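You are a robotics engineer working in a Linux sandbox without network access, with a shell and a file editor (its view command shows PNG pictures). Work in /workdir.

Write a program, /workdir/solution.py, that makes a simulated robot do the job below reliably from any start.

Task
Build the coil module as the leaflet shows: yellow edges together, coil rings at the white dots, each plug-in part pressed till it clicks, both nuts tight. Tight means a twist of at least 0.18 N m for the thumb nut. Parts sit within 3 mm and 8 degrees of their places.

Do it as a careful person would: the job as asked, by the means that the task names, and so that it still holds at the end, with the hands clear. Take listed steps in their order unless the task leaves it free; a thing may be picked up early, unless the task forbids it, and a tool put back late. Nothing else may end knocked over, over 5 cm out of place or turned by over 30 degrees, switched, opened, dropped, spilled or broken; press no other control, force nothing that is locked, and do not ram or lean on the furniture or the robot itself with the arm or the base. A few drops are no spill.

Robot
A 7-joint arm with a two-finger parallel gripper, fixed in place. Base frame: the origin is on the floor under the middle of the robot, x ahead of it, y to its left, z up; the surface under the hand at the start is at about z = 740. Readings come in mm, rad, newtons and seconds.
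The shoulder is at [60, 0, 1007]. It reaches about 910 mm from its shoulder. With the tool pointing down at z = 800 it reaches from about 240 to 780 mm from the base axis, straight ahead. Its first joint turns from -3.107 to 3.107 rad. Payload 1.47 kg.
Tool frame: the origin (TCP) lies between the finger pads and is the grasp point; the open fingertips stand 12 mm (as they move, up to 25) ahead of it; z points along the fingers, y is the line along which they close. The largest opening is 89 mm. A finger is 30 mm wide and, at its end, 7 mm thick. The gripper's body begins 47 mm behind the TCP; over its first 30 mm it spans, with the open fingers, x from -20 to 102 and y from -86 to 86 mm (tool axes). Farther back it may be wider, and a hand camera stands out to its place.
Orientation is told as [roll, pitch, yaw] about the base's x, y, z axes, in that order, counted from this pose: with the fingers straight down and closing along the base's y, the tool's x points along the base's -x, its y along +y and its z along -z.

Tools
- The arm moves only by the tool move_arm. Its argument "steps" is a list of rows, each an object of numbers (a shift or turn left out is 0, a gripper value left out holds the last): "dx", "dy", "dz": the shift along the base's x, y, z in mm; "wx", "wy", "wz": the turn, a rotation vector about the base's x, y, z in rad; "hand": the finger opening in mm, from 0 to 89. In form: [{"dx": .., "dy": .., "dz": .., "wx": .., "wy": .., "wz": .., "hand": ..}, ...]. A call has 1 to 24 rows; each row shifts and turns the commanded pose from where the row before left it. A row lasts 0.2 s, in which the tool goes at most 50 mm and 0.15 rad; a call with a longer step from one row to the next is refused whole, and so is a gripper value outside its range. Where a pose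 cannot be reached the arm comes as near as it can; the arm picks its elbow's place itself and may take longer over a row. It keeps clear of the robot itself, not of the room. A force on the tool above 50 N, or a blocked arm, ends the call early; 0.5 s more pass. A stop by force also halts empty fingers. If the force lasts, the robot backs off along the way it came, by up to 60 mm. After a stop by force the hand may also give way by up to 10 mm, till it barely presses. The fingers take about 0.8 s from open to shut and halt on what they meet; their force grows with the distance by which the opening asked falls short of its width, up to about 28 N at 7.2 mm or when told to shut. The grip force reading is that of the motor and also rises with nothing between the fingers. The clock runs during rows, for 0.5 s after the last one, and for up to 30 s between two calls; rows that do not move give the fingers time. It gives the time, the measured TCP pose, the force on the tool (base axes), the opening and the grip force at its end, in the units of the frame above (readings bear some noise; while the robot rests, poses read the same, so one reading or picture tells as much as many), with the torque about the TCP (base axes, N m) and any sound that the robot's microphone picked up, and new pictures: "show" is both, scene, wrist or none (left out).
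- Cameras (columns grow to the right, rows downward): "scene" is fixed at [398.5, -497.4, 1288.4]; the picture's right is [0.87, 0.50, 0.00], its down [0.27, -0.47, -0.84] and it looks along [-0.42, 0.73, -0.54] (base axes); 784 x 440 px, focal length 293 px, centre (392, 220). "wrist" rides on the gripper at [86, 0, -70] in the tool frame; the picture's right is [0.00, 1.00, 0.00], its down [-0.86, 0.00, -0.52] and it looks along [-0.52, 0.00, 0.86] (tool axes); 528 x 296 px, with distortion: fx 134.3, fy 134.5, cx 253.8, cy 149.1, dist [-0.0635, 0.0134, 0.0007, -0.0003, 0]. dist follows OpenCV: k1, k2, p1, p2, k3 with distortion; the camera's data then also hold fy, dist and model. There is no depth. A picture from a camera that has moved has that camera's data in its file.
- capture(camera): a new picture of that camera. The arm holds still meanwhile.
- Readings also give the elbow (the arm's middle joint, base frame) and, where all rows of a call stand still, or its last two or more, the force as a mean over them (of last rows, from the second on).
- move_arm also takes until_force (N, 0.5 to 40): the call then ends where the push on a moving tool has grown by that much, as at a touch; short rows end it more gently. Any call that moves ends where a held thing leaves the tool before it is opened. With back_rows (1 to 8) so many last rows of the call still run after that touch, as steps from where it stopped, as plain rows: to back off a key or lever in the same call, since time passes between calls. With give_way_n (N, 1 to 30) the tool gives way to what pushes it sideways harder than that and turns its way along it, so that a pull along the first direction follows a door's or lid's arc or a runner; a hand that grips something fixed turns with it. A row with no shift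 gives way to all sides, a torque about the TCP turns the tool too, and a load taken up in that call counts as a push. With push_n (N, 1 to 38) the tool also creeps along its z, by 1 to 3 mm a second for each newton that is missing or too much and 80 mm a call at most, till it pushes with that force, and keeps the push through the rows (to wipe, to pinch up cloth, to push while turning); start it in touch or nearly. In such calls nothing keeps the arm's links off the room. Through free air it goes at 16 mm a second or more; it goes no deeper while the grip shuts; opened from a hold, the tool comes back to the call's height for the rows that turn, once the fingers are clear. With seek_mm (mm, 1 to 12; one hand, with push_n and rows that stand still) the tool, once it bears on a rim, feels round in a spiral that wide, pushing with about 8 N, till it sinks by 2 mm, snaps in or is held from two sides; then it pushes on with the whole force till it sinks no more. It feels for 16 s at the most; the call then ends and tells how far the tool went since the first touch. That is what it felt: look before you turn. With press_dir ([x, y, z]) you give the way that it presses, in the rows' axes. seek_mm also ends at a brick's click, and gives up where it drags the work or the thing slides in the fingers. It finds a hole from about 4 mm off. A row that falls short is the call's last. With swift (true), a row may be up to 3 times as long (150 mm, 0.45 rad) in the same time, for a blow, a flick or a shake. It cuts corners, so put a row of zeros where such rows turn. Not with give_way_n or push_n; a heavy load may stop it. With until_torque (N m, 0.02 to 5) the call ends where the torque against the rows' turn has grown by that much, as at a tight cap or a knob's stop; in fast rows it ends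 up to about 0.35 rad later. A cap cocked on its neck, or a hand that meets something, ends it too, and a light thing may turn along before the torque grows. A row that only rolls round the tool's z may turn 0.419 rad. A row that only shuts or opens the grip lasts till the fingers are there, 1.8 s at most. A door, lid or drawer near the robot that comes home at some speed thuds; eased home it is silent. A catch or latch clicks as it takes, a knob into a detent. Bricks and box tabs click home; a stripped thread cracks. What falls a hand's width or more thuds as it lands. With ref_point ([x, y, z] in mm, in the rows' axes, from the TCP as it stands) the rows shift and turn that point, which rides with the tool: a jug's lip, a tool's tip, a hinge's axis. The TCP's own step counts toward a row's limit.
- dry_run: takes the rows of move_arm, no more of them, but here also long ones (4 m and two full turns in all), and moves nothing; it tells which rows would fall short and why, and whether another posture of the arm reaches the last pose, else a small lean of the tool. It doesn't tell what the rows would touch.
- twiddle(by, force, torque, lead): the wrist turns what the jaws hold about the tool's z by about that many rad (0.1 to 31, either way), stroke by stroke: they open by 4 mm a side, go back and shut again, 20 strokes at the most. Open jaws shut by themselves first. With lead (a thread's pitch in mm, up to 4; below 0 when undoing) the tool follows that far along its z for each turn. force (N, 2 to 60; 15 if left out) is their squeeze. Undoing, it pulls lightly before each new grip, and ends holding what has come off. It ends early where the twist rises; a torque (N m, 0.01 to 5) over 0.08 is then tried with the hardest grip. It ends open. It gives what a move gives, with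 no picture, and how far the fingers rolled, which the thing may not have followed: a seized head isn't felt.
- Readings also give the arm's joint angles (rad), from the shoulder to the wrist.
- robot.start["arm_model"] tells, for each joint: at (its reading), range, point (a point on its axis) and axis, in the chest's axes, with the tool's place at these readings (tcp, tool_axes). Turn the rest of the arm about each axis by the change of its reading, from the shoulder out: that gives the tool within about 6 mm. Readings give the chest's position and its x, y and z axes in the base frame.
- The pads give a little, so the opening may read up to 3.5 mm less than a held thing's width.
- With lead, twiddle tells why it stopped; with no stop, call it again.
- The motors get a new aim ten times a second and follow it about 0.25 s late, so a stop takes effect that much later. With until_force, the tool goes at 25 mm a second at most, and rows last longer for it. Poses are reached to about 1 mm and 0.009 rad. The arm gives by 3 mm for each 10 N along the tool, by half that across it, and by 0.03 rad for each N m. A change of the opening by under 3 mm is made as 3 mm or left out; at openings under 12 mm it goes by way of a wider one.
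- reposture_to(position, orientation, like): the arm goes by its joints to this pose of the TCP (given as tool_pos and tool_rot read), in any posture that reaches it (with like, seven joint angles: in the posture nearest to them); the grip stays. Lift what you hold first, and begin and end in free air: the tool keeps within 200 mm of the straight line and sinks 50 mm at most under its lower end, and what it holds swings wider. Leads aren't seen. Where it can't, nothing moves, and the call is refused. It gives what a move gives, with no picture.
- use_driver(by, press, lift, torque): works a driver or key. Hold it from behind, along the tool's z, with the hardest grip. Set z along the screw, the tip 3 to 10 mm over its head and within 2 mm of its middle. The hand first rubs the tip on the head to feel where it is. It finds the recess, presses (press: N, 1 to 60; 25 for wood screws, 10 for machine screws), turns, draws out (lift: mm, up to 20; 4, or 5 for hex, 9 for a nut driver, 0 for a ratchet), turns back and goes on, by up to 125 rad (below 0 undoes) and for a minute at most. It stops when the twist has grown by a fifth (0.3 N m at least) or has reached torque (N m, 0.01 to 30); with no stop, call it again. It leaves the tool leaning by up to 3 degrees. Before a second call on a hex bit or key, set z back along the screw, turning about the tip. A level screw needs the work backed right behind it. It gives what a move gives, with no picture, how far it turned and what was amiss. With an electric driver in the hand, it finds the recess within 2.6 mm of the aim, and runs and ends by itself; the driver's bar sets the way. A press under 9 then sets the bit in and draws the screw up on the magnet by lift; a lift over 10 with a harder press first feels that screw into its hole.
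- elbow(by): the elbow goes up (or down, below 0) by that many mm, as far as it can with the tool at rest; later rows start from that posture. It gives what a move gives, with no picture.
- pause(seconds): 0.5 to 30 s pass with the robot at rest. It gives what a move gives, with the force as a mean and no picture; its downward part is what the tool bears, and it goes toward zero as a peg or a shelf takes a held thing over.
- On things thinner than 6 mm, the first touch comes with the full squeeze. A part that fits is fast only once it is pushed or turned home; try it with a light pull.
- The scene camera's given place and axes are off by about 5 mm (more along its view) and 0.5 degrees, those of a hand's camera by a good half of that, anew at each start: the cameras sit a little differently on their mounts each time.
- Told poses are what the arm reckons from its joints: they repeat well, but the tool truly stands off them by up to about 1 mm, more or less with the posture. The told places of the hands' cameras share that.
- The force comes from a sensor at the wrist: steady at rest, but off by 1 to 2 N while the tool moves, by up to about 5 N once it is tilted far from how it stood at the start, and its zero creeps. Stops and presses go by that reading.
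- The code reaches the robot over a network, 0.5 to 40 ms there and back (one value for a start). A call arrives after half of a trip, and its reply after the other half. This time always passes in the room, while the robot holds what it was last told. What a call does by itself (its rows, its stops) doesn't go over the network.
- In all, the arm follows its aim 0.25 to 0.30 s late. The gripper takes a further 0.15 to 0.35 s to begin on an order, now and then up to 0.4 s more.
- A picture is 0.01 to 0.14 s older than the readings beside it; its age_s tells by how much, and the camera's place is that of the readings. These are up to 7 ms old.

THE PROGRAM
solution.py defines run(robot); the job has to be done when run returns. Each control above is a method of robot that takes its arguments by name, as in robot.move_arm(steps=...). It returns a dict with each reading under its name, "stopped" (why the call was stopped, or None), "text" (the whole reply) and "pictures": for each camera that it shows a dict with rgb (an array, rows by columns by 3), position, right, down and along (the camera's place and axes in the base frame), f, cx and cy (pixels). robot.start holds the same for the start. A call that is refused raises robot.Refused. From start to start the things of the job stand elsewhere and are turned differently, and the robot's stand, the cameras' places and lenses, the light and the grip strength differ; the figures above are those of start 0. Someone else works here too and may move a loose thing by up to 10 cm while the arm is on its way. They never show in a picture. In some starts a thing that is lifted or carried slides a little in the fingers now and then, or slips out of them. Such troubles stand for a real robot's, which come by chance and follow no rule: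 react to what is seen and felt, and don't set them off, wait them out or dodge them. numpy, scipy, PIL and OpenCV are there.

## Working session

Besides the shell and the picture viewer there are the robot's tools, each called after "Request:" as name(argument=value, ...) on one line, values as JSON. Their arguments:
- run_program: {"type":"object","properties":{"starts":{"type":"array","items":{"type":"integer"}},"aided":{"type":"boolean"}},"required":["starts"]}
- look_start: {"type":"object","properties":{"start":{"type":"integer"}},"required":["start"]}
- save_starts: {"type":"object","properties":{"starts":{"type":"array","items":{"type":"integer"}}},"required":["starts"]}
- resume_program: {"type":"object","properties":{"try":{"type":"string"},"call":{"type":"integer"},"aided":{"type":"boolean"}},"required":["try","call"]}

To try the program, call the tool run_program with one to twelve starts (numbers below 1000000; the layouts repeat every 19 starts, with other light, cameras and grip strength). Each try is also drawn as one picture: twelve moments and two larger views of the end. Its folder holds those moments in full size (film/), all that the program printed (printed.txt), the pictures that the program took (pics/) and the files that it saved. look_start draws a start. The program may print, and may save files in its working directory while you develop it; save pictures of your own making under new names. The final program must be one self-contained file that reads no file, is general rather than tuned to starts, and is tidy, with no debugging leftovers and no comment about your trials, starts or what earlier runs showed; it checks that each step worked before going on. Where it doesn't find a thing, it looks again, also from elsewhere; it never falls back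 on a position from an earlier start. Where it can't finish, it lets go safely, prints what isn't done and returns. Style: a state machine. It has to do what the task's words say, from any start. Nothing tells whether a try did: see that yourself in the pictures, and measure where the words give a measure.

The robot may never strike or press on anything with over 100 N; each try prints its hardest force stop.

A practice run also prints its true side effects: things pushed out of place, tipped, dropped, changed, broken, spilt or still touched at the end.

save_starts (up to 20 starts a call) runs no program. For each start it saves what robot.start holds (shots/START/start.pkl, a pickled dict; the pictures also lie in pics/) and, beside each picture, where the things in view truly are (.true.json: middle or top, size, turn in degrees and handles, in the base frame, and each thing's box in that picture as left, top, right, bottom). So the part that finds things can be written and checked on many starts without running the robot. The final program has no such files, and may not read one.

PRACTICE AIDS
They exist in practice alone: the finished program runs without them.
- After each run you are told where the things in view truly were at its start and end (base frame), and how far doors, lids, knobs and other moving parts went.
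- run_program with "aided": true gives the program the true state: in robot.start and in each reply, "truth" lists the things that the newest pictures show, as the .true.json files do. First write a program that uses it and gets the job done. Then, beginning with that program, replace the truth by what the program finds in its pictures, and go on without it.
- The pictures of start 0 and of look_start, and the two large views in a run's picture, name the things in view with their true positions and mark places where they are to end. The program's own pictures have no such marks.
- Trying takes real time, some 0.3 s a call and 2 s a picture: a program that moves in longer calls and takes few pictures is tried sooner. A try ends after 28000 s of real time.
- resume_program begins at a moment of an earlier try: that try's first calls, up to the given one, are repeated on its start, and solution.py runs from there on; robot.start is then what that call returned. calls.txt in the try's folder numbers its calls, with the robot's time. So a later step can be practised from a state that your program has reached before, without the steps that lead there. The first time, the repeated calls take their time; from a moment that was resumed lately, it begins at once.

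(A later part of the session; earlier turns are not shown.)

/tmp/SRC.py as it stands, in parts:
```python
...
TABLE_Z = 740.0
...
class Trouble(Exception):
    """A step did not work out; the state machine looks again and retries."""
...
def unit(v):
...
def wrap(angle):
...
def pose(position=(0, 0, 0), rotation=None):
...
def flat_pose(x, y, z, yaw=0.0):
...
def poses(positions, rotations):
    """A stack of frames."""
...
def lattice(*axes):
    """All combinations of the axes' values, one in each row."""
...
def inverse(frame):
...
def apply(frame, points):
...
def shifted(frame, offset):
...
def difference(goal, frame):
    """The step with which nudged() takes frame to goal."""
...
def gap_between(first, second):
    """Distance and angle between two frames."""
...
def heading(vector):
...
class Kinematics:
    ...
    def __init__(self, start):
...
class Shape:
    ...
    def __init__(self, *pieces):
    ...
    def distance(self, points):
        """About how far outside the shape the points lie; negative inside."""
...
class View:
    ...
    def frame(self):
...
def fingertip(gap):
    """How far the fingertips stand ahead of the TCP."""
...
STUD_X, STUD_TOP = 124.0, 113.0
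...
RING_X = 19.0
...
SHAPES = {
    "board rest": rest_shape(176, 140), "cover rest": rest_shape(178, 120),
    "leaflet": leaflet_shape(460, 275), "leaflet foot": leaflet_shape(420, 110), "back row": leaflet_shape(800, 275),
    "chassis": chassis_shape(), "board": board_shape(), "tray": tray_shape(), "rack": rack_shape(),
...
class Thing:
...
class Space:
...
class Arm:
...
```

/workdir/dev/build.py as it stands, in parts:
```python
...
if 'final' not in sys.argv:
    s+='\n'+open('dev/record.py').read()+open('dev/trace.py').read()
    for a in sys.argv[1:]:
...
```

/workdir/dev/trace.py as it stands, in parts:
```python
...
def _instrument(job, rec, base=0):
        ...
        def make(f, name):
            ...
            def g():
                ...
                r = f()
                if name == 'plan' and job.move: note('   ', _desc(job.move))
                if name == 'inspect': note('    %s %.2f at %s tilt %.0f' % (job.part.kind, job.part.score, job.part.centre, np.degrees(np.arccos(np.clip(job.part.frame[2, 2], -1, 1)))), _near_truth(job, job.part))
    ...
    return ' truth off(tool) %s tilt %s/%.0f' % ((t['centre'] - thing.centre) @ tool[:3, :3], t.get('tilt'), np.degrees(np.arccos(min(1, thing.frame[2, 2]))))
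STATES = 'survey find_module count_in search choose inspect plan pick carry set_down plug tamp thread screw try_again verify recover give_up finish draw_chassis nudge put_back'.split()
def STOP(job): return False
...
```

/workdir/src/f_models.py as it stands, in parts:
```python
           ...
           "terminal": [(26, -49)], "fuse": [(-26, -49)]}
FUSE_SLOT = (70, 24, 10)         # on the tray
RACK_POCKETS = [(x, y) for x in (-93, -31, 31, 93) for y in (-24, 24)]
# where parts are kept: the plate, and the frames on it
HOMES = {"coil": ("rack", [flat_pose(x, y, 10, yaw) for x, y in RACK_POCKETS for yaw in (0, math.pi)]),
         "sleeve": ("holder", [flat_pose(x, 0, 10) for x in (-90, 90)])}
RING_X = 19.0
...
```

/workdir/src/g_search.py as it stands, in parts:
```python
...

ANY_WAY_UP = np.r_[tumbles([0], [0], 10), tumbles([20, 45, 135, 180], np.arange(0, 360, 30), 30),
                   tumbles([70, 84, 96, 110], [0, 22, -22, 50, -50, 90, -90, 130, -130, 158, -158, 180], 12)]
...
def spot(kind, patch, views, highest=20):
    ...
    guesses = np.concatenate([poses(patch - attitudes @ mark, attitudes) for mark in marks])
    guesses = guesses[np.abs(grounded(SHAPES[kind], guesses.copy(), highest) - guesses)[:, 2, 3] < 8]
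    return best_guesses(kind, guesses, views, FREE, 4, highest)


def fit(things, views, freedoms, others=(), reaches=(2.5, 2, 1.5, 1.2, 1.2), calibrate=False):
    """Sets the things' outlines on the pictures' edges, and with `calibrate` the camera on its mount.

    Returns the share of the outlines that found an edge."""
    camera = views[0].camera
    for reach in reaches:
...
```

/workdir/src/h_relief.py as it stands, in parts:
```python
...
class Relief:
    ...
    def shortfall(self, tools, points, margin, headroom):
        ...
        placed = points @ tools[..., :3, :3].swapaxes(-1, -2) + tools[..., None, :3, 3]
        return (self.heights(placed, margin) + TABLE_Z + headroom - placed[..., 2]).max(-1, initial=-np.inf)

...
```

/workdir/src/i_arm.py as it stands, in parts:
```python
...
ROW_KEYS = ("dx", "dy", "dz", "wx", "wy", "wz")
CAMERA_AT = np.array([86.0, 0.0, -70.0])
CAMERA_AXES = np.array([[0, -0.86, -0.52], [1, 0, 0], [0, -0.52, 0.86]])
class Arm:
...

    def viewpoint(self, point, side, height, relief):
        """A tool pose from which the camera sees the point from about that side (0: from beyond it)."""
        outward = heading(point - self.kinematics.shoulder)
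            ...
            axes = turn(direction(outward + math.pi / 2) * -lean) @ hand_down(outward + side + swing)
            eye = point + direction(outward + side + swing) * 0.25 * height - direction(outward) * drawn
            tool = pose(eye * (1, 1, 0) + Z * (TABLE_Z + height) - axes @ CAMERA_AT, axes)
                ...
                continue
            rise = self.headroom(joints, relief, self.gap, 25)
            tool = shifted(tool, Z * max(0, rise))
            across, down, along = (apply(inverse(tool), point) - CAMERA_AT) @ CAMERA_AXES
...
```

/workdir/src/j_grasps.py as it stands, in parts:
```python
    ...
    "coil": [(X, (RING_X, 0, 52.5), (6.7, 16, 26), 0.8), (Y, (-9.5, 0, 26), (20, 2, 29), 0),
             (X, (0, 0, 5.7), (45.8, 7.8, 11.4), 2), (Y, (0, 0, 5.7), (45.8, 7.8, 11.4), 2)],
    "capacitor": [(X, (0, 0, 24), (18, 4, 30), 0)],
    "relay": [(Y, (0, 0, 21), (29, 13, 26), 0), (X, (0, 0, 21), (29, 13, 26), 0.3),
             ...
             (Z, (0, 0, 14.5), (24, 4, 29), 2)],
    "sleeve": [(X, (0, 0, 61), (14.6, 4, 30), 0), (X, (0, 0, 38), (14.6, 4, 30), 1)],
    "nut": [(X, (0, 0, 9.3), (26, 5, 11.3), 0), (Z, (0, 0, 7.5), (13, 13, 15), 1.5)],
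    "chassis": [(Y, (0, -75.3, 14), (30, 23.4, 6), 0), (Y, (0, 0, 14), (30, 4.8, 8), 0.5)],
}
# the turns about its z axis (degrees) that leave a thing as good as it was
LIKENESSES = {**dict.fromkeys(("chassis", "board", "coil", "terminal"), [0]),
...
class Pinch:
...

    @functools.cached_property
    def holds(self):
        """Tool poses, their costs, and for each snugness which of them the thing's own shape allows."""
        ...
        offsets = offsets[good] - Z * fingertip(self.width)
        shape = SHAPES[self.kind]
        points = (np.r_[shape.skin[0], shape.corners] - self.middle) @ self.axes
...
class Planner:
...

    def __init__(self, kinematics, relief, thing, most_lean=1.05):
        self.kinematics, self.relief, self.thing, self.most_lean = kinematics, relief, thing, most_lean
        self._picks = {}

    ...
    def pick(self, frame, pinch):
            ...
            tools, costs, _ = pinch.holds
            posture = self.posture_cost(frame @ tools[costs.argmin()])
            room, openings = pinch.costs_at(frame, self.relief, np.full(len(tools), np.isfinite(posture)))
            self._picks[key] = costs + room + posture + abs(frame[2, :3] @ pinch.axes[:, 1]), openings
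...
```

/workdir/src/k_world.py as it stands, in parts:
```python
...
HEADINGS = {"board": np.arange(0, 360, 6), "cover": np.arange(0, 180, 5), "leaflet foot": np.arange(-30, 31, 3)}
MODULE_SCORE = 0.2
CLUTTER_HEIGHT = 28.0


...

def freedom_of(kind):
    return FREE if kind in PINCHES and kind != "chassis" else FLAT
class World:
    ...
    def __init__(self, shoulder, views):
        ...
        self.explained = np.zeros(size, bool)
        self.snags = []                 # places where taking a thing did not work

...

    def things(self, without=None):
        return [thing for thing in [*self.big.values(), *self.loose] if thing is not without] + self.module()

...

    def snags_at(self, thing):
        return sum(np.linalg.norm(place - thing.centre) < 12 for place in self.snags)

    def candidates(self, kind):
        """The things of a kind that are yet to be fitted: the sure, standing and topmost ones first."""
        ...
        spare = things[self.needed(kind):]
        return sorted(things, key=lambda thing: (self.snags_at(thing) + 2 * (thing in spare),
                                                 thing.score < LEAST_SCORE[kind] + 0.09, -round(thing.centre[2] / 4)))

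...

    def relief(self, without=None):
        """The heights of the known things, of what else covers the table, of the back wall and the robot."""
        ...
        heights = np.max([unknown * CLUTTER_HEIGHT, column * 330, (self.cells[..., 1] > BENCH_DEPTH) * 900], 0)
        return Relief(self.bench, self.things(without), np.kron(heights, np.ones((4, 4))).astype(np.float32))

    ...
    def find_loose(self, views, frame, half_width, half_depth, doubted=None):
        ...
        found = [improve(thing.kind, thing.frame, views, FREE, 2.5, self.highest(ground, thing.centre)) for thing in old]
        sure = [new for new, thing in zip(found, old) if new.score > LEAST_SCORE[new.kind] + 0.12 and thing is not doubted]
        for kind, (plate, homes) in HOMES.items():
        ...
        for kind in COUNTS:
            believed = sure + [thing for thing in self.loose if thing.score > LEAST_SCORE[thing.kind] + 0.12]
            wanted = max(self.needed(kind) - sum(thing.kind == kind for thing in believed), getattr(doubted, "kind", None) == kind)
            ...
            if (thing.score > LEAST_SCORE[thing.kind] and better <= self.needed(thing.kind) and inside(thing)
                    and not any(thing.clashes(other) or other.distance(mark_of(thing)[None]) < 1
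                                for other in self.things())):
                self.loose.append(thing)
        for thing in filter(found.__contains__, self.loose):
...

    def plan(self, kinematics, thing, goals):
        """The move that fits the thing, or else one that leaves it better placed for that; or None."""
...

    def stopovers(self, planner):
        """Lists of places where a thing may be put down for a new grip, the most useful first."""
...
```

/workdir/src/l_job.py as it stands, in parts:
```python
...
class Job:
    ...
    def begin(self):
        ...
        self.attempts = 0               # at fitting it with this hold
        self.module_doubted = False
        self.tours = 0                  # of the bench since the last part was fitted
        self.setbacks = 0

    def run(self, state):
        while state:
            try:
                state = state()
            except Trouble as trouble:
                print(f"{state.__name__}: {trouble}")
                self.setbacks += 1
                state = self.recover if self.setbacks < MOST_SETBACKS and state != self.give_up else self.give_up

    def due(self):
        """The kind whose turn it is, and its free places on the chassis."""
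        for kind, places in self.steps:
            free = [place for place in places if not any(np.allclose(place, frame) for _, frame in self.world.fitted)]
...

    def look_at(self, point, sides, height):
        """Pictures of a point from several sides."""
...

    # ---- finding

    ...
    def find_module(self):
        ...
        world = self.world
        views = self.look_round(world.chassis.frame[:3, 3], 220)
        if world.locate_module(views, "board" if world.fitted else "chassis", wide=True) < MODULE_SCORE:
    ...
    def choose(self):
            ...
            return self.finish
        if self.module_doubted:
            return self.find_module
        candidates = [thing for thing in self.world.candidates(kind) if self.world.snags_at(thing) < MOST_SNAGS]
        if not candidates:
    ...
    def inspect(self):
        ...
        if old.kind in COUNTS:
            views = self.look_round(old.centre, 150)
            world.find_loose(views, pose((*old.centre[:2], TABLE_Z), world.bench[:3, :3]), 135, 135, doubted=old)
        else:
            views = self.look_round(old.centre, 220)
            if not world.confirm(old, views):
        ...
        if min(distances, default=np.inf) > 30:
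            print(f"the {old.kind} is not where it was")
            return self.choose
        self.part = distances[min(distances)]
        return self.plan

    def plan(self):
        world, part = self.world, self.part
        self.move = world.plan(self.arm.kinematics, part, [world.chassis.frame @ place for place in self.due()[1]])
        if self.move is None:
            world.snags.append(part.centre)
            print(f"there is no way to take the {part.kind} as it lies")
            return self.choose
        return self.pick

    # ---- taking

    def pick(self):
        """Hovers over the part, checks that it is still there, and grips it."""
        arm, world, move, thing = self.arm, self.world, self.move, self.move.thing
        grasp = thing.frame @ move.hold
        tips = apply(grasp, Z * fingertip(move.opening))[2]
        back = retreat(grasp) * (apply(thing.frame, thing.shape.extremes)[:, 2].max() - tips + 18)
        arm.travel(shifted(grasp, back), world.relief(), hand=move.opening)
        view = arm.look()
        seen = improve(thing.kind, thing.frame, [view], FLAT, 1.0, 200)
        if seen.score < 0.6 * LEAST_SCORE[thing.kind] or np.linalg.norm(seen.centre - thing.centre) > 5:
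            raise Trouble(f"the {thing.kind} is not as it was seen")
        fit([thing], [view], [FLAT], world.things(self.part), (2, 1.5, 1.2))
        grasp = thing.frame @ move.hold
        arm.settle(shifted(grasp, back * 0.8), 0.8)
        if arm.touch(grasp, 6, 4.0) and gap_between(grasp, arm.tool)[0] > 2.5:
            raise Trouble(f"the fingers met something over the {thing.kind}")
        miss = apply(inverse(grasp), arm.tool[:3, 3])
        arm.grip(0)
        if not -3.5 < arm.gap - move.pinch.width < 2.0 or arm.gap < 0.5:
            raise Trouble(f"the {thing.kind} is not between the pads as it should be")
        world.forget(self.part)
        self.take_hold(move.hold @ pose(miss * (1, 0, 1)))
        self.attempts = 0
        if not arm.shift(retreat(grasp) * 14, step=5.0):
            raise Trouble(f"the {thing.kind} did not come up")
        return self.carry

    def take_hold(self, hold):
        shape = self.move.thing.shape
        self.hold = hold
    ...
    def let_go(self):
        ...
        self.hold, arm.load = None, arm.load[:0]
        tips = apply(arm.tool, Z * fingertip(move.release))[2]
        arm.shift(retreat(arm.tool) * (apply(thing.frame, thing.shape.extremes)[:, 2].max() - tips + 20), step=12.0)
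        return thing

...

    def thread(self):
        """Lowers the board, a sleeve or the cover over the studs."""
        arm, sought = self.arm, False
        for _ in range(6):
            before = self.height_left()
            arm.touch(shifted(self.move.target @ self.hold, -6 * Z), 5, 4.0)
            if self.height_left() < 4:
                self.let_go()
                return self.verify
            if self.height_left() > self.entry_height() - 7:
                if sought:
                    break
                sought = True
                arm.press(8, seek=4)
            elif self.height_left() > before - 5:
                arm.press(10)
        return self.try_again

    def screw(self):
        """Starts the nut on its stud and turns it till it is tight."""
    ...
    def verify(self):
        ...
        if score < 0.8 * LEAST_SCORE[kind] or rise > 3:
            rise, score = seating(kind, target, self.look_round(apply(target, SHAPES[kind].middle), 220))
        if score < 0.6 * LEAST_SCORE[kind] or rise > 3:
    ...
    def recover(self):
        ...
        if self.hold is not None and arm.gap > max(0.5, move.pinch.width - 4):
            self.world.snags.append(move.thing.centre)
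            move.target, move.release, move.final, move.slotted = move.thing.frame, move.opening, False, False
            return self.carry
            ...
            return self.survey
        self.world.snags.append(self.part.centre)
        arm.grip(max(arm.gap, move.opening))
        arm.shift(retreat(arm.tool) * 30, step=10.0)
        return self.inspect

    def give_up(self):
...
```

View /workdir/v/a.png

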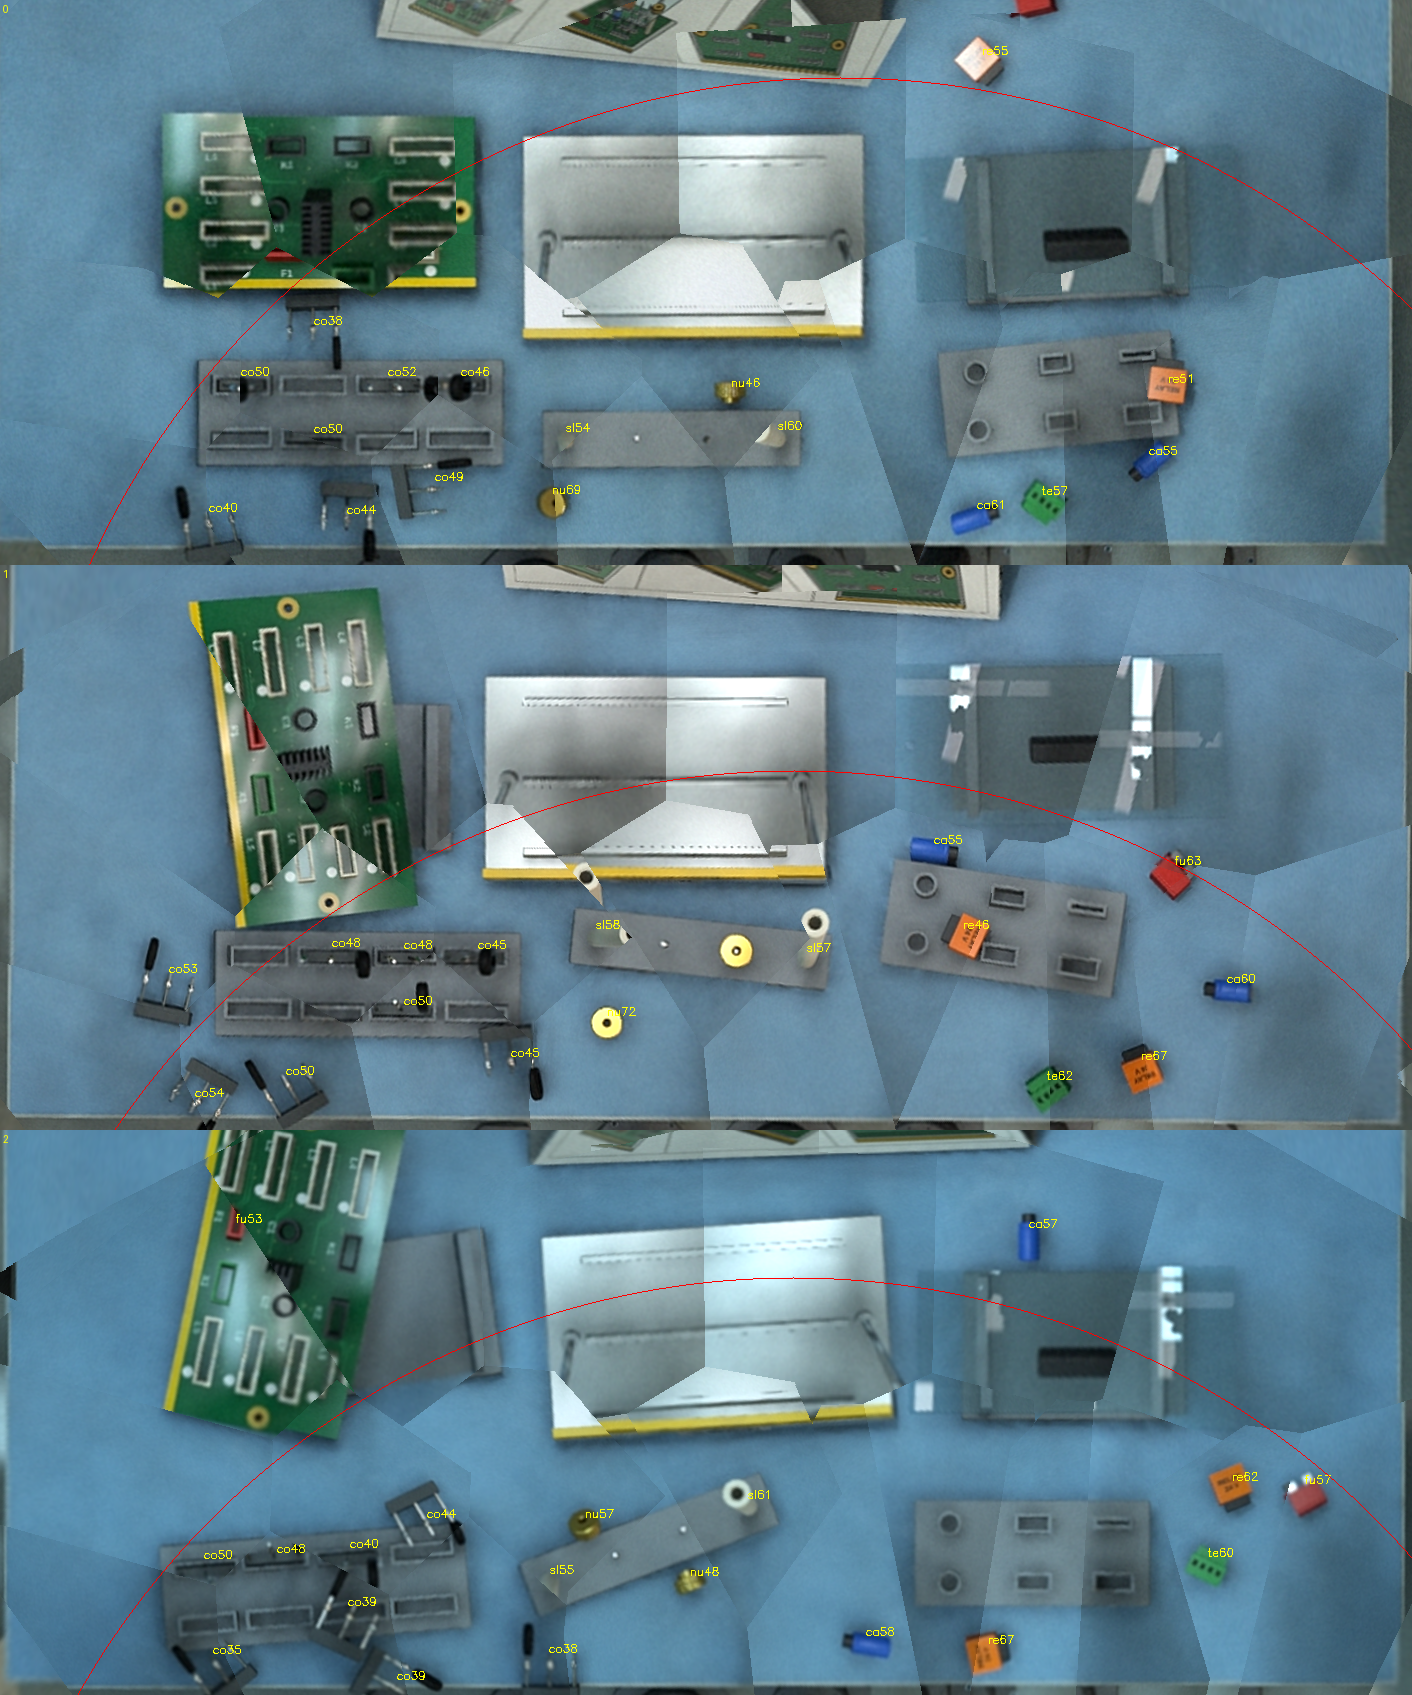

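```bash
cd /workdir/dev; cat > e.py <<'E'
from ed import *
# --- views
sub('i_arm','''    def viewpoint(self, point, side, height, relief):
        """A tool pose from which the camera sees the point from about that side (0: from beyond it)."""''','''    def viewpoint(self, point, side, height, slant, relief):
        """A tool pose from which the camera sees the point from about that side (0: from beyond it)."""''')
sub('i_arm','* 0.25 * height -','* slant * height -')
sub('i_arm','rise = self.headroom(joints, relief, self.gap, 25)\n            tool','rise = self.headroom(joints, relief, WIDE_OPEN, 25)\n            tool')
sub('i_arm','CAMERA_AT = ','WIDE_OPEN = 88\nCAMERA_AT = ')
between('l_job','    def look_at(','    # ---- finding','''    def look_at(self, point, sides, height, slant=0.25):
        """Pictures of a point from several sides."""
        relief, views = self.world.relief(), []
        for side in sides:
            tool = self.arm.viewpoint(point, side, height, slant, relief)
            if tool is not None:
                self.arm.travel(tool, relief, hand=WIDE_OPEN)
                views.append(self.arm.look())
        return views

    def look_round(self, point, close=False):
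        """Pictures of a point from all round, beginning on the side that the hand is nearest to."""
        way = np.sign(wrap(heading(self.arm.tool[:3, 0]) - heading(point - self.arm.kinematics.shoulder))) or 1
        if close:
            views = self.look_at(point, way * np.array((2.1, 0.7, -0.7, -2.1)), 150, 0.55)
        else:
            views = self.look_at(point, way * np.array((1.6, 0, -1.6)), 220)
        if len(views) < 2:
            raise Trouble("a place cannot be looked at")
        return views

''')
sub('l_job','look_round(world.chassis.frame[:3, 3], 220)','look_round(world.chassis.frame[:3, 3])')
sub('l_job','look_round(old.centre, 150)','look_round(old.centre, close=True)')
sub('l_job','look_round(old.centre, 220)','look_round(old.centre)')
sub('l_job','.middle), 220))','.middle)))')
# --- upright guesses, duplicates, homes
sub('g_search','''    guesses = guesses[np.abs(grounded(SHAPES[kind], guesses.copy(), highest) - guesses)[:, 2, 3] < 8]
    return best_guesses(kind, guesses, views, FREE, 4, highest)
''','''    guesses = guesses[np.abs(grounded(SHAPES[kind], guesses.copy(), highest) - guesses)[:, 2, 3] < 8]
    found = best_guesses(kind, guesses, views, FREE, 4, highest)
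    for level in (0, PLATE_TOP) if kind == "coil" else ():
        standing = poses(patch - UPRIGHT @ marks[0], UPRIGHT)
        if abs(standing[0, 2, 3] - TABLE_Z - level) < 16:
            standing[:, 2, 3] = TABLE_Z + level
            found += [Thing(kind, thing.frame, thing.score + 0.04) for thing in best_guesses(kind, standing, views, FLAT, 2)]
    return found
''')
sub('g_search','ANY_WAY_UP = np.r_[tumbles([0], [0], 10), ','UPRIGHT = tumbles([0], [0], 10)\nANY_WAY_UP = np.r_[UPRIGHT, ')
sub('f_models','FUSE_SLOT = (70, 24, 10)         # on the tray','PLATE_TOP = 10.0                 # of the rack, the tray and the holder\nFUSE_SLOT = (70, 24, PLATE_TOP)  # on the tray')
sub('f_models','''flat_pose(x, y, 10, yaw)''','flat_pose(x, y, PLATE_TOP, yaw)')
sub('f_models','''[flat_pose(x, 0, 10) for x in (-90, 90)])}''','''[flat_pose(x, 0, PLATE_TOP) for x in (-90, 90)]),
         "nut": ("holder", [flat_pose(x, 0, PLATE_TOP) for x in (-28, 28)])}''')
sub('k_world','''def freedom_of(kind):''','''def is_double(thing, other, views):
    """Whether the thing is only another reading of the other's paint, or could not be where it is for the other."""
    mark = mark_of(thing)
    if thing.kind != other.kind:
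        return thing.clashes(other) or other.kind != "holder" and other.distance(mark[None]) < 1
    eyes = itertools.compress((view.eye for view in views), nearness(views, mark[None])[:, 0])
    return thing.clashes(other) or np.median([np.linalg.norm(np.cross(mark_of(other) - mark, unit(eye - mark))) for eye in eyes]) < 9


def freedom_of(kind):''')
sub('k_world','''                    and not any(thing.clashes(other) or other.distance(mark_of(thing)[None]) < 1
                                for other in self.things())):
''','''                    and not any(is_double(thing, other, views) for other in self.things())):
''')
sub('k_world','thing.score < LEAST_SCORE[kind] + 0.09','thing.score < LEAST_SCORE[kind] + SURE_MARGIN')
sub('k_world','new.score > LEAST_SCORE[new.kind] + 0.12','new.score > LEAST_SCORE[new.kind] + SURE_MARGIN')
sub('k_world','thing.score > LEAST_SCORE[thing.kind] + 0.12]','thing.score > LEAST_SCORE[thing.kind] + SURE_MARGIN]')
sub('k_world','MODULE_SCORE = 0.2','SURE_MARGIN = 0.13               # from this much over the least score, it is not looked for anew\nMODULE_SCORE = 0.2')
# --- thread
between('l_job','    def thread(self):','    def screw','''    def thread(self):
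        """Lowers the board, a sleeve or the cover over the studs, feeling round wherever it catches."""
        arm, seeks = self.arm, 0
        for _ in range(8):
            before = self.height_left()
            arm.touch(shifted(self.move.target @ self.hold, -6 * Z), 5, 4.0)
            if self.height_left() < 4:
                if self.move.thing.kind == "cover" and self.height_left() > 1.5:
                    arm.press(8, seek=2)
                self.let_go()
                return self.verify
            if self.height_left() > before - 2:
                seeks += 1
                if seeks > 3:
                    break
                arm.press(8, seek=4 if self.height_left() > 8 else None)
        return self.try_again

''')
# --- table clearance
sub('h_relief','''        return (self.heights(placed, margin) + TABLE_Z + headroom - placed[..., 2]).max(-1, initial=-np.inf)''','''        heights = self.heights(placed, margin)
        heights = np.where(heights > 0, heights, -1.3)      # the fingertips may graze the table
        return (heights + TABLE_Z + headroom - placed[..., 2]).max(-1, initial=-np.inf)''')
# --- pinches
sub('j_grasps','''             (X, (0, 0, 5.7), (45.8, 7.8, 11.4), 2), (Y, (0, 0, 5.7), (45.8, 7.8, 11.4), 2)],
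    "capacitor": [(X, (0, 0, 24), (18, 4, 30), 0)],''','''             (X, (0, 0, 5.7), (45.8, 7.8, 11.4), 3), (Y, (0, 0, 5.7), (45.8, 7.8, 11.4), 2),
             (Z, (RING_X - 1, 0, 33.5), (8, 5, 67), 3)],
    "capacitor": [(X, (0, 0, 24), (18, 4, 30), 0), (Z, (0, 0, 19.5), (9, 9, 39), 1.5)],''')
sub('j_grasps','''(X, (0, 0, 38), (14.6, 4, 30), 1)],''','''(X, (0, 0, 38), (14.6, 4, 30), 1),
               (Z, (0, 0, 38), (11, 11, 76), 2)],''')
between('j_grasps','    @functools.cached_property\n    def holds','        shape = SHAPES[self.kind]','''    def under_pads(self, tcps):
        """For each place of the TCP (thing's frame): the share of the pinched face that the pads cover, and how far off their middle."""
        across = np.abs(self.axes[:, 1]) < 0.5
        face = (lattice(*[np.linspace(-0.45, 0.45, 9 if used else 1) for used in across]) * across * self.size) @ self.axes
        tips = (tcps - self.middle) @ self.axes + Z * fingertip(self.width)
        under = (np.abs(face[:, 0] - tips[:, :1]) < 14.5) & (np.abs(face[:, 2] - tips[:, 2:] + 17) < 16.5)
        return under.mean(1), np.abs(under @ face[:, 0]) / (under.sum(1) + 1e-9)

    @functools.cached_property
    def holds(self):
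        """Tool poses, their costs, and for each snugness which of them the thing's own shape allows."""
        offsets = lattice(np.arange(-16, 17, 2.0), [0], np.arange(-10, 18, 1.5)) - Z * fingertip(self.width)
        shares, centred = self.under_pads(self.middle + offsets @ self.axes.T)
        costs = self.cost + 2.5 * (1 - shares) + 0.03 * centred + 0.01 * np.abs(offsets[:, 0])
        good = shares > LEAST_SHARE
        offsets = offsets[good]
''')
sub('j_grasps','''# the turns about its z''','''LEAST_SHARE = 0.18               # of the pinched face that must lie under the pads
# the turns about its z''')
sub('j_grasps','''    def __init__(self, kinematics, relief, thing, most_lean=1.05):
        self.kinematics, self.relief, self.thing, self.most_lean = kinematics, relief, thing, most_lean
''','''    def __init__(self, kinematics, relief, thing, most_lean=1.05, failed=()):
        self.kinematics, self.relief, self.thing, self.most_lean = kinematics, relief, thing, most_lean
        self.failed = failed            # tool poses at which taking it did not work
''')
sub('j_grasps','''            posture = self.posture_cost(frame @ tools[costs.argmin()])
''','''            tool = frame @ tools[costs.argmin()]
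            posture = self.posture_cost(tool) + sum(2 * max(0, 1 - gap_between(tool, other)[1] / 0.6) for other in self.failed)
''')
between('k_world','    def snags_at','    def candidates','''    def snags_at(self, thing):
        return [tool for place, tool in self.snags if np.linalg.norm(place - thing.centre) < 12]

''')
sub('k_world','(self.snags_at(thing) + 2','(len(self.snags_at(thing)) + 2')
sub('k_world','# places where taking a thing did not work','# places where taking a thing did not work, each with the tool\'s pose or None')
between('k_world','    def plan(self, kinematics','    def stopovers','''    def planner(self, kinematics, thing, *ignored):
        failed = [tool for tool in self.snags_at(thing) if tool is not None]
        return Planner(kinematics, self.relief(thing, *ignored), thing, failed=failed)

    def plan(self, kinematics, thing, goals, *ignored):
        """The move that fits the thing, or else one that leaves it better placed for that; or None."""
        planner = self.planner(kinematics, thing, *ignored)
        goals = [(frame, 0) for goal in goals for frame in likenesses(thing.kind, goal)]
        return planner.best_move(goals, *FITTING_LEAN.get(thing.kind, (0.3, 6)), final=True) or self.stopover(planner)

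    def stopover(self, planner):
        return next(filter(None, (planner.best_move(places, 1.45, 0.6) for places in self.stopovers(planner))), None)

    def clearing(self, kinematics, thing, goals):
        """A part that is in the way of taking the thing, and a move that puts it aside; or None."""
        gaps = {other: other.distance(apply(thing.frame, thing.shape.corners)).min() for other in self.loose if other is not thing}
        near = sorted((other for other in gaps if gaps[other] < 45), key=gaps.get)
        if near and self.plan(kinematics, thing, goals, *near):
            for other in near:
                if move := self.stopover(self.planner(kinematics, other)):
                    return other, move
        return None

    def chassis_move(self, kinematics):
        """The least slide of the chassis after which the hand can stand upright over both studs; None if there is no need or way."""
        relief, chassis = self.relief(self.chassis), self.chassis
        foot = lattice(np.linspace(-145, 145, 40), np.linspace(-87, 87, 24), [0])
        slides = lattice(np.arange(-40, 41, 4), np.arange(-40, 41, 4), np.radians(np.arange(-12, 13, 2)))
        slides = slides[np.hypot(*slides.T[:2]) < 43]
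        frames = np.array([chassis.frame @ flat_pose(x, y, 0, yaw) for x, y, yaw in slides])
        studs = frames[:, :2] @ np.array([[-STUD_X, 0, 0, 1], [STUD_X, 0, 0, 1]]).T
        beyond = np.maximum(0, np.linalg.norm(studs - self.shoulder[:2, None], axis=1).max(1) - UPRIGHT_REACH)
        costs = 5 * beyond + np.linalg.norm(slides * (1, 1, 150), axis=1)
        for index in np.argsort(costs):
            if costs[index] > 5 * (beyond[np.abs(slides).sum(1).argmin()] - 6):
                return None
            if relief.heights(apply(frames[index], foot), 2).max() < 1:
                return Planner(kinematics, relief, chassis).best_move([(frames[index], 0)], 0.8, 1.0)

''')
sub('k_world','''    def things(self, without=None):
        return [thing for thing in [*self.big.values(), *self.loose] if thing is not without] + self.module()''','''    def things(self, *without):
        return [thing for thing in [*self.big.values(), *self.loose] if thing not in without] + self.module()''')
sub('k_world','def relief(self, without=None):','def relief(self, *without):')
sub('k_world','self.things(without), np.kron','self.things(*without), np.kron')
sub('k_world','CLUTTER_HEIGHT = 28.0','CLUTTER_HEIGHT = 28.0\nUPRIGHT_REACH = 685.0            # from the shoulder, of the hand over a stud')
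sub('j_grasps','''"chassis": [(Y, (0, -75.3, 14), (30, 23.4, 6), 0), (Y, (0, 0, 14), (30, 4.8, 8), 0.5)],''','''"chassis": [(Y, (0, y, 15), (30, 4.8, 6), abs(y) / 100) for y in (0, -66)],''')
# --- job
sub('l_job','if self.world.snags_at(thing) < MOST_SNAGS]','if len(self.world.snags_at(thing)) < MOST_SNAGS]')
sub('l_job','''        self.module_doubted = False
        return self.choose

    def choose''','''        self.module_doubted = False
        if not world.fitted and not self.chassis_slid and (move := world.chassis_move(self.arm.kinematics)):
            self.part, self.move = world.chassis, move
            return self.slide_chassis
        return self.choose

    def slide_chassis(self):
        """Slides the chassis a little nearer, so that the hand can turn both nuts."""
        arm, move = self.arm, self.move
        self.chassis_slid = True
        self.close_on(move.thing)
        arm.follow([move.target @ self.hold], step=4.0)
        self.world.chassis.frame = self.let_go().frame
        return self.find_module

    def choose''')
sub('l_job','''        self.module_doubted = False
        self.tours''','''        self.module_doubted = self.chassis_slid = False
        self.tours''')
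sub('l_job','''            print(f"the {old.kind} is not where it was")
''','''            print(f"the {old.kind} is not where it was")
            world.snags.append((old.centre, None))
''')
between('l_job','    def plan(self):','    def take_hold','''    def plan(self):
        """Finds a way to fit the part or to place it better; failing that twice, to clear a neighbour away."""
        world, kinematics, part = self.world, self.arm.kinematics, self.part
        goals = [world.chassis.frame @ place for place in self.due()[1]]
        self.move = world.plan(kinematics, part, goals)
        if self.move is None:
            world.snags.append((part.centre, None))
            clearing = len(world.snags_at(part)) > 1 and world.clearing(kinematics, part, goals)
            if not clearing:
                print(f"there is no way to take the {part.kind} as it lies")
                return self.choose
            self.part, self.move = clearing
        return self.pick

    # ---- taking

    def pick(self):
        """Grips the part and lifts it."""
        thing = self.move.thing
        self.close_on(thing)
        self.world.forget(self.part)
        self.attempts = 0
        if not self.arm.shift(retreat(self.arm.tool) * 14, step=5.0):
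            raise Trouble(f"the {thing.kind} did not come up")
        return self.carry

    def close_on(self, thing):
        """Hovers over the thing, checks that it is still there, and grips it."""
        arm, world, move = self.arm, self.world, self.move
        grasp = thing.frame @ move.hold
        back = retreat(grasp) * self.clearance(thing, grasp, move.opening)
        arm.travel(shifted(grasp, back), world.relief(), hand=move.opening)
        view = arm.look()
        seen = improve(thing.kind, thing.frame, [view], FLAT, 1.0, 200)
        if seen.score < 0.6 * LEAST_SCORE[thing.kind] or np.linalg.norm(seen.centre - thing.centre) > 5:
            raise Trouble(f"the {thing.kind} is not as it was seen")
        fit([thing], [view], [FLAT], world.things(self.part), (2, 1.5, 1.2))
        grasp = thing.frame @ move.hold
        arm.settle(shifted(grasp, back * 0.8), 0.8)
        arm.touch(grasp, 6, 4.0)
        hold = move.hold @ pose(apply(inverse(grasp), arm.tool[:3, 3]) * (1, 0, 1))
        planned, reached = move.pinch.under_pads(np.array([move.hold[:3, 3], hold[:3, 3]]))[0]
        if reached < 0.55 * planned:
            raise Trouble(f"the fingers met something over the {thing.kind}")
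        arm.grip(0)
        if not -3.5 < arm.gap - move.pinch.width < 2.0 or arm.gap < 0.5:
            raise Trouble(f"the {thing.kind} is not between the pads as it should be")
        self.take_hold(hold)

    @staticmethod
    def clearance(thing, tool, opening):
        """How far the hand must rise for the fingertips to be well over the thing."""
        return apply(thing.frame, thing.shape.extremes)[:, 2].max() - apply(tool, Z * fingertip(opening))[2] + 19

''')
sub('l_job','''        tips = apply(arm.tool, Z * fingertip(move.release))[2]
        arm.shift(retreat(arm.tool) * (apply(thing.frame, thing.shape.extremes)[:, 2].max() - tips + 20), step=12.0)
''','''        arm.shift(retreat(arm.tool) * self.clearance(thing, arm.tool, move.release), step=12.0)
''')
sub('l_job','''        if self.module_doubted:
            return self.choose
        return self.plan if''','''        if self.module_doubted or self.part.kind != self.due()[0]:
            return self.choose
        return self.plan if''')
sub('l_job','''            self.world.snags.append(move.thing.centre)
''','''            self.world.snags.append((move.thing.centre, move.thing.frame @ move.hold))
''')
sub('l_job','''        self.world.snags.append(self.part.centre)
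        arm.grip(max(arm.gap, move.opening))
        arm.shift(retreat(arm.tool) * 30, step=10.0)
        return self.inspect
''','''        self.world.snags.append((self.part.centre, move.thing.frame @ move.hold))
        arm.grip(max(arm.gap, move.opening))
        arm.shift(retreat(arm.tool) * 30, step=10.0)
        return self.inspect if self.part.kind == self.due()[0] else self.choose
''')
sub('l_job','''        self.tours = 0
        return self.choose
''','''        self.tours = 0
        return self.look_under if self.move.thing.kind == "board" else self.choose

    def look_under(self):
        """Looks at what the board has hidden."""
        world, place = self.world, self.move.thing.centre
        views = self.look_round(place)
        world.find_big("board rest", views, place)
        world.find_loose(views, pose((*place[:2], TABLE_Z), world.bench[:3, :3]), 170, 170)
        return self.choose
''')
sub('dev/trace.py',"'survey find_module","'survey slide_chassis look_under find_module")
sub('dev/trace.py',"if name == 'plan' and job.move:","if name == 'look_under': note('   ', 'rest', job.world.big.get('board rest') and round(job.world.big['board rest'].score, 2))\n                if name == 'plan' and job.move:")
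E
python e.py; cd ..; export OMP_NUM_THREADS=1; cat > dev/x.py <<'E'
from base import *
import t_moves
for n in (7,13,16,9):
    kin,w=t_moves.world_of(n);t0=time.time()
    m=w.chassis_move(kin)
    d=lambda f:[round(np.linalg.norm((apply(f,(x,0,0))-kin.shoulder)[:2])) for x in (-124,124)]
    print(n,d(w.chassis.frame),m and (d(m.target),difference(m.target,w.chassis.frame),t_moves.desc(m),m.hold[:3,3]),'%.0fs'%(time.time()-t0))
st,B,hw,T,V=stock(1)
p=apply(B,(280,470,4))
print(np.linalg.norm(p[:2]-(60,0)),nearness(V,p[None])[:,0]*1000)
S=Space(V,pose(p*(1,1,0)+740*Z),60,60,lambda q:np.ones(len(q),bool));P=S.patches('red',3);print(P-p)
for q in P: print([(round(t.score,2),t.centre-p) for t in spot('fuse',q,V)])
mont([crop(V[i],p,50,250) for i in np.nonzero(nearness(V,p[None])[:,0])[0]],'v/a.png',6)
E
python dev/x.py 2>&1 | sed 's/np.float64//g'; (python dev/t_coil.py 021_start6 021_start8 | grep "MISS\|FALSE" > /tmp/c1.txt 2>&1 &); python dev/t_coil.py 021_start10 | grep "MISS\|FALSE"; cat /tmp/c1.txt
```

```text
7 [735, 693] ([702, 695], array([ 11.53, -28.2 ,  -0.  ,   0.  ,  -0.  ,   0.1 ]), 'scha w5 o17/17 0>0 c0.0', array([-0. ,  0. , 36.6])) 0s
13 [678, 658] None 0s
16 [676, 668] None 0s
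9 [643, 626] None 0s
783.2443228486081 [0.   0.   0.   0.   0.   0.   0.   3.47 0.   0.   0.   0.   0.   0.   0.   0.   0.   0.   0.   0.  ]
[[-14.5  -0.5   2.5]]
[((0.54), array([2.22, 0.54, 5.06])), ((0.4), array([ 3.74, -5.3 ,  9.21])), ((0.37), array([-3.22,  1.45,  4.81])), ((0.35), array([-2.31,  0.06,  3.66]))]
start10 161 3s  MISS[ 79 567 783]/0 49 FALSE[ 61 557 773]/75:40
start10 369 2s  56 MISS[ 79 566 783]/0 FALSE[ 70 555 784]/19:38
```

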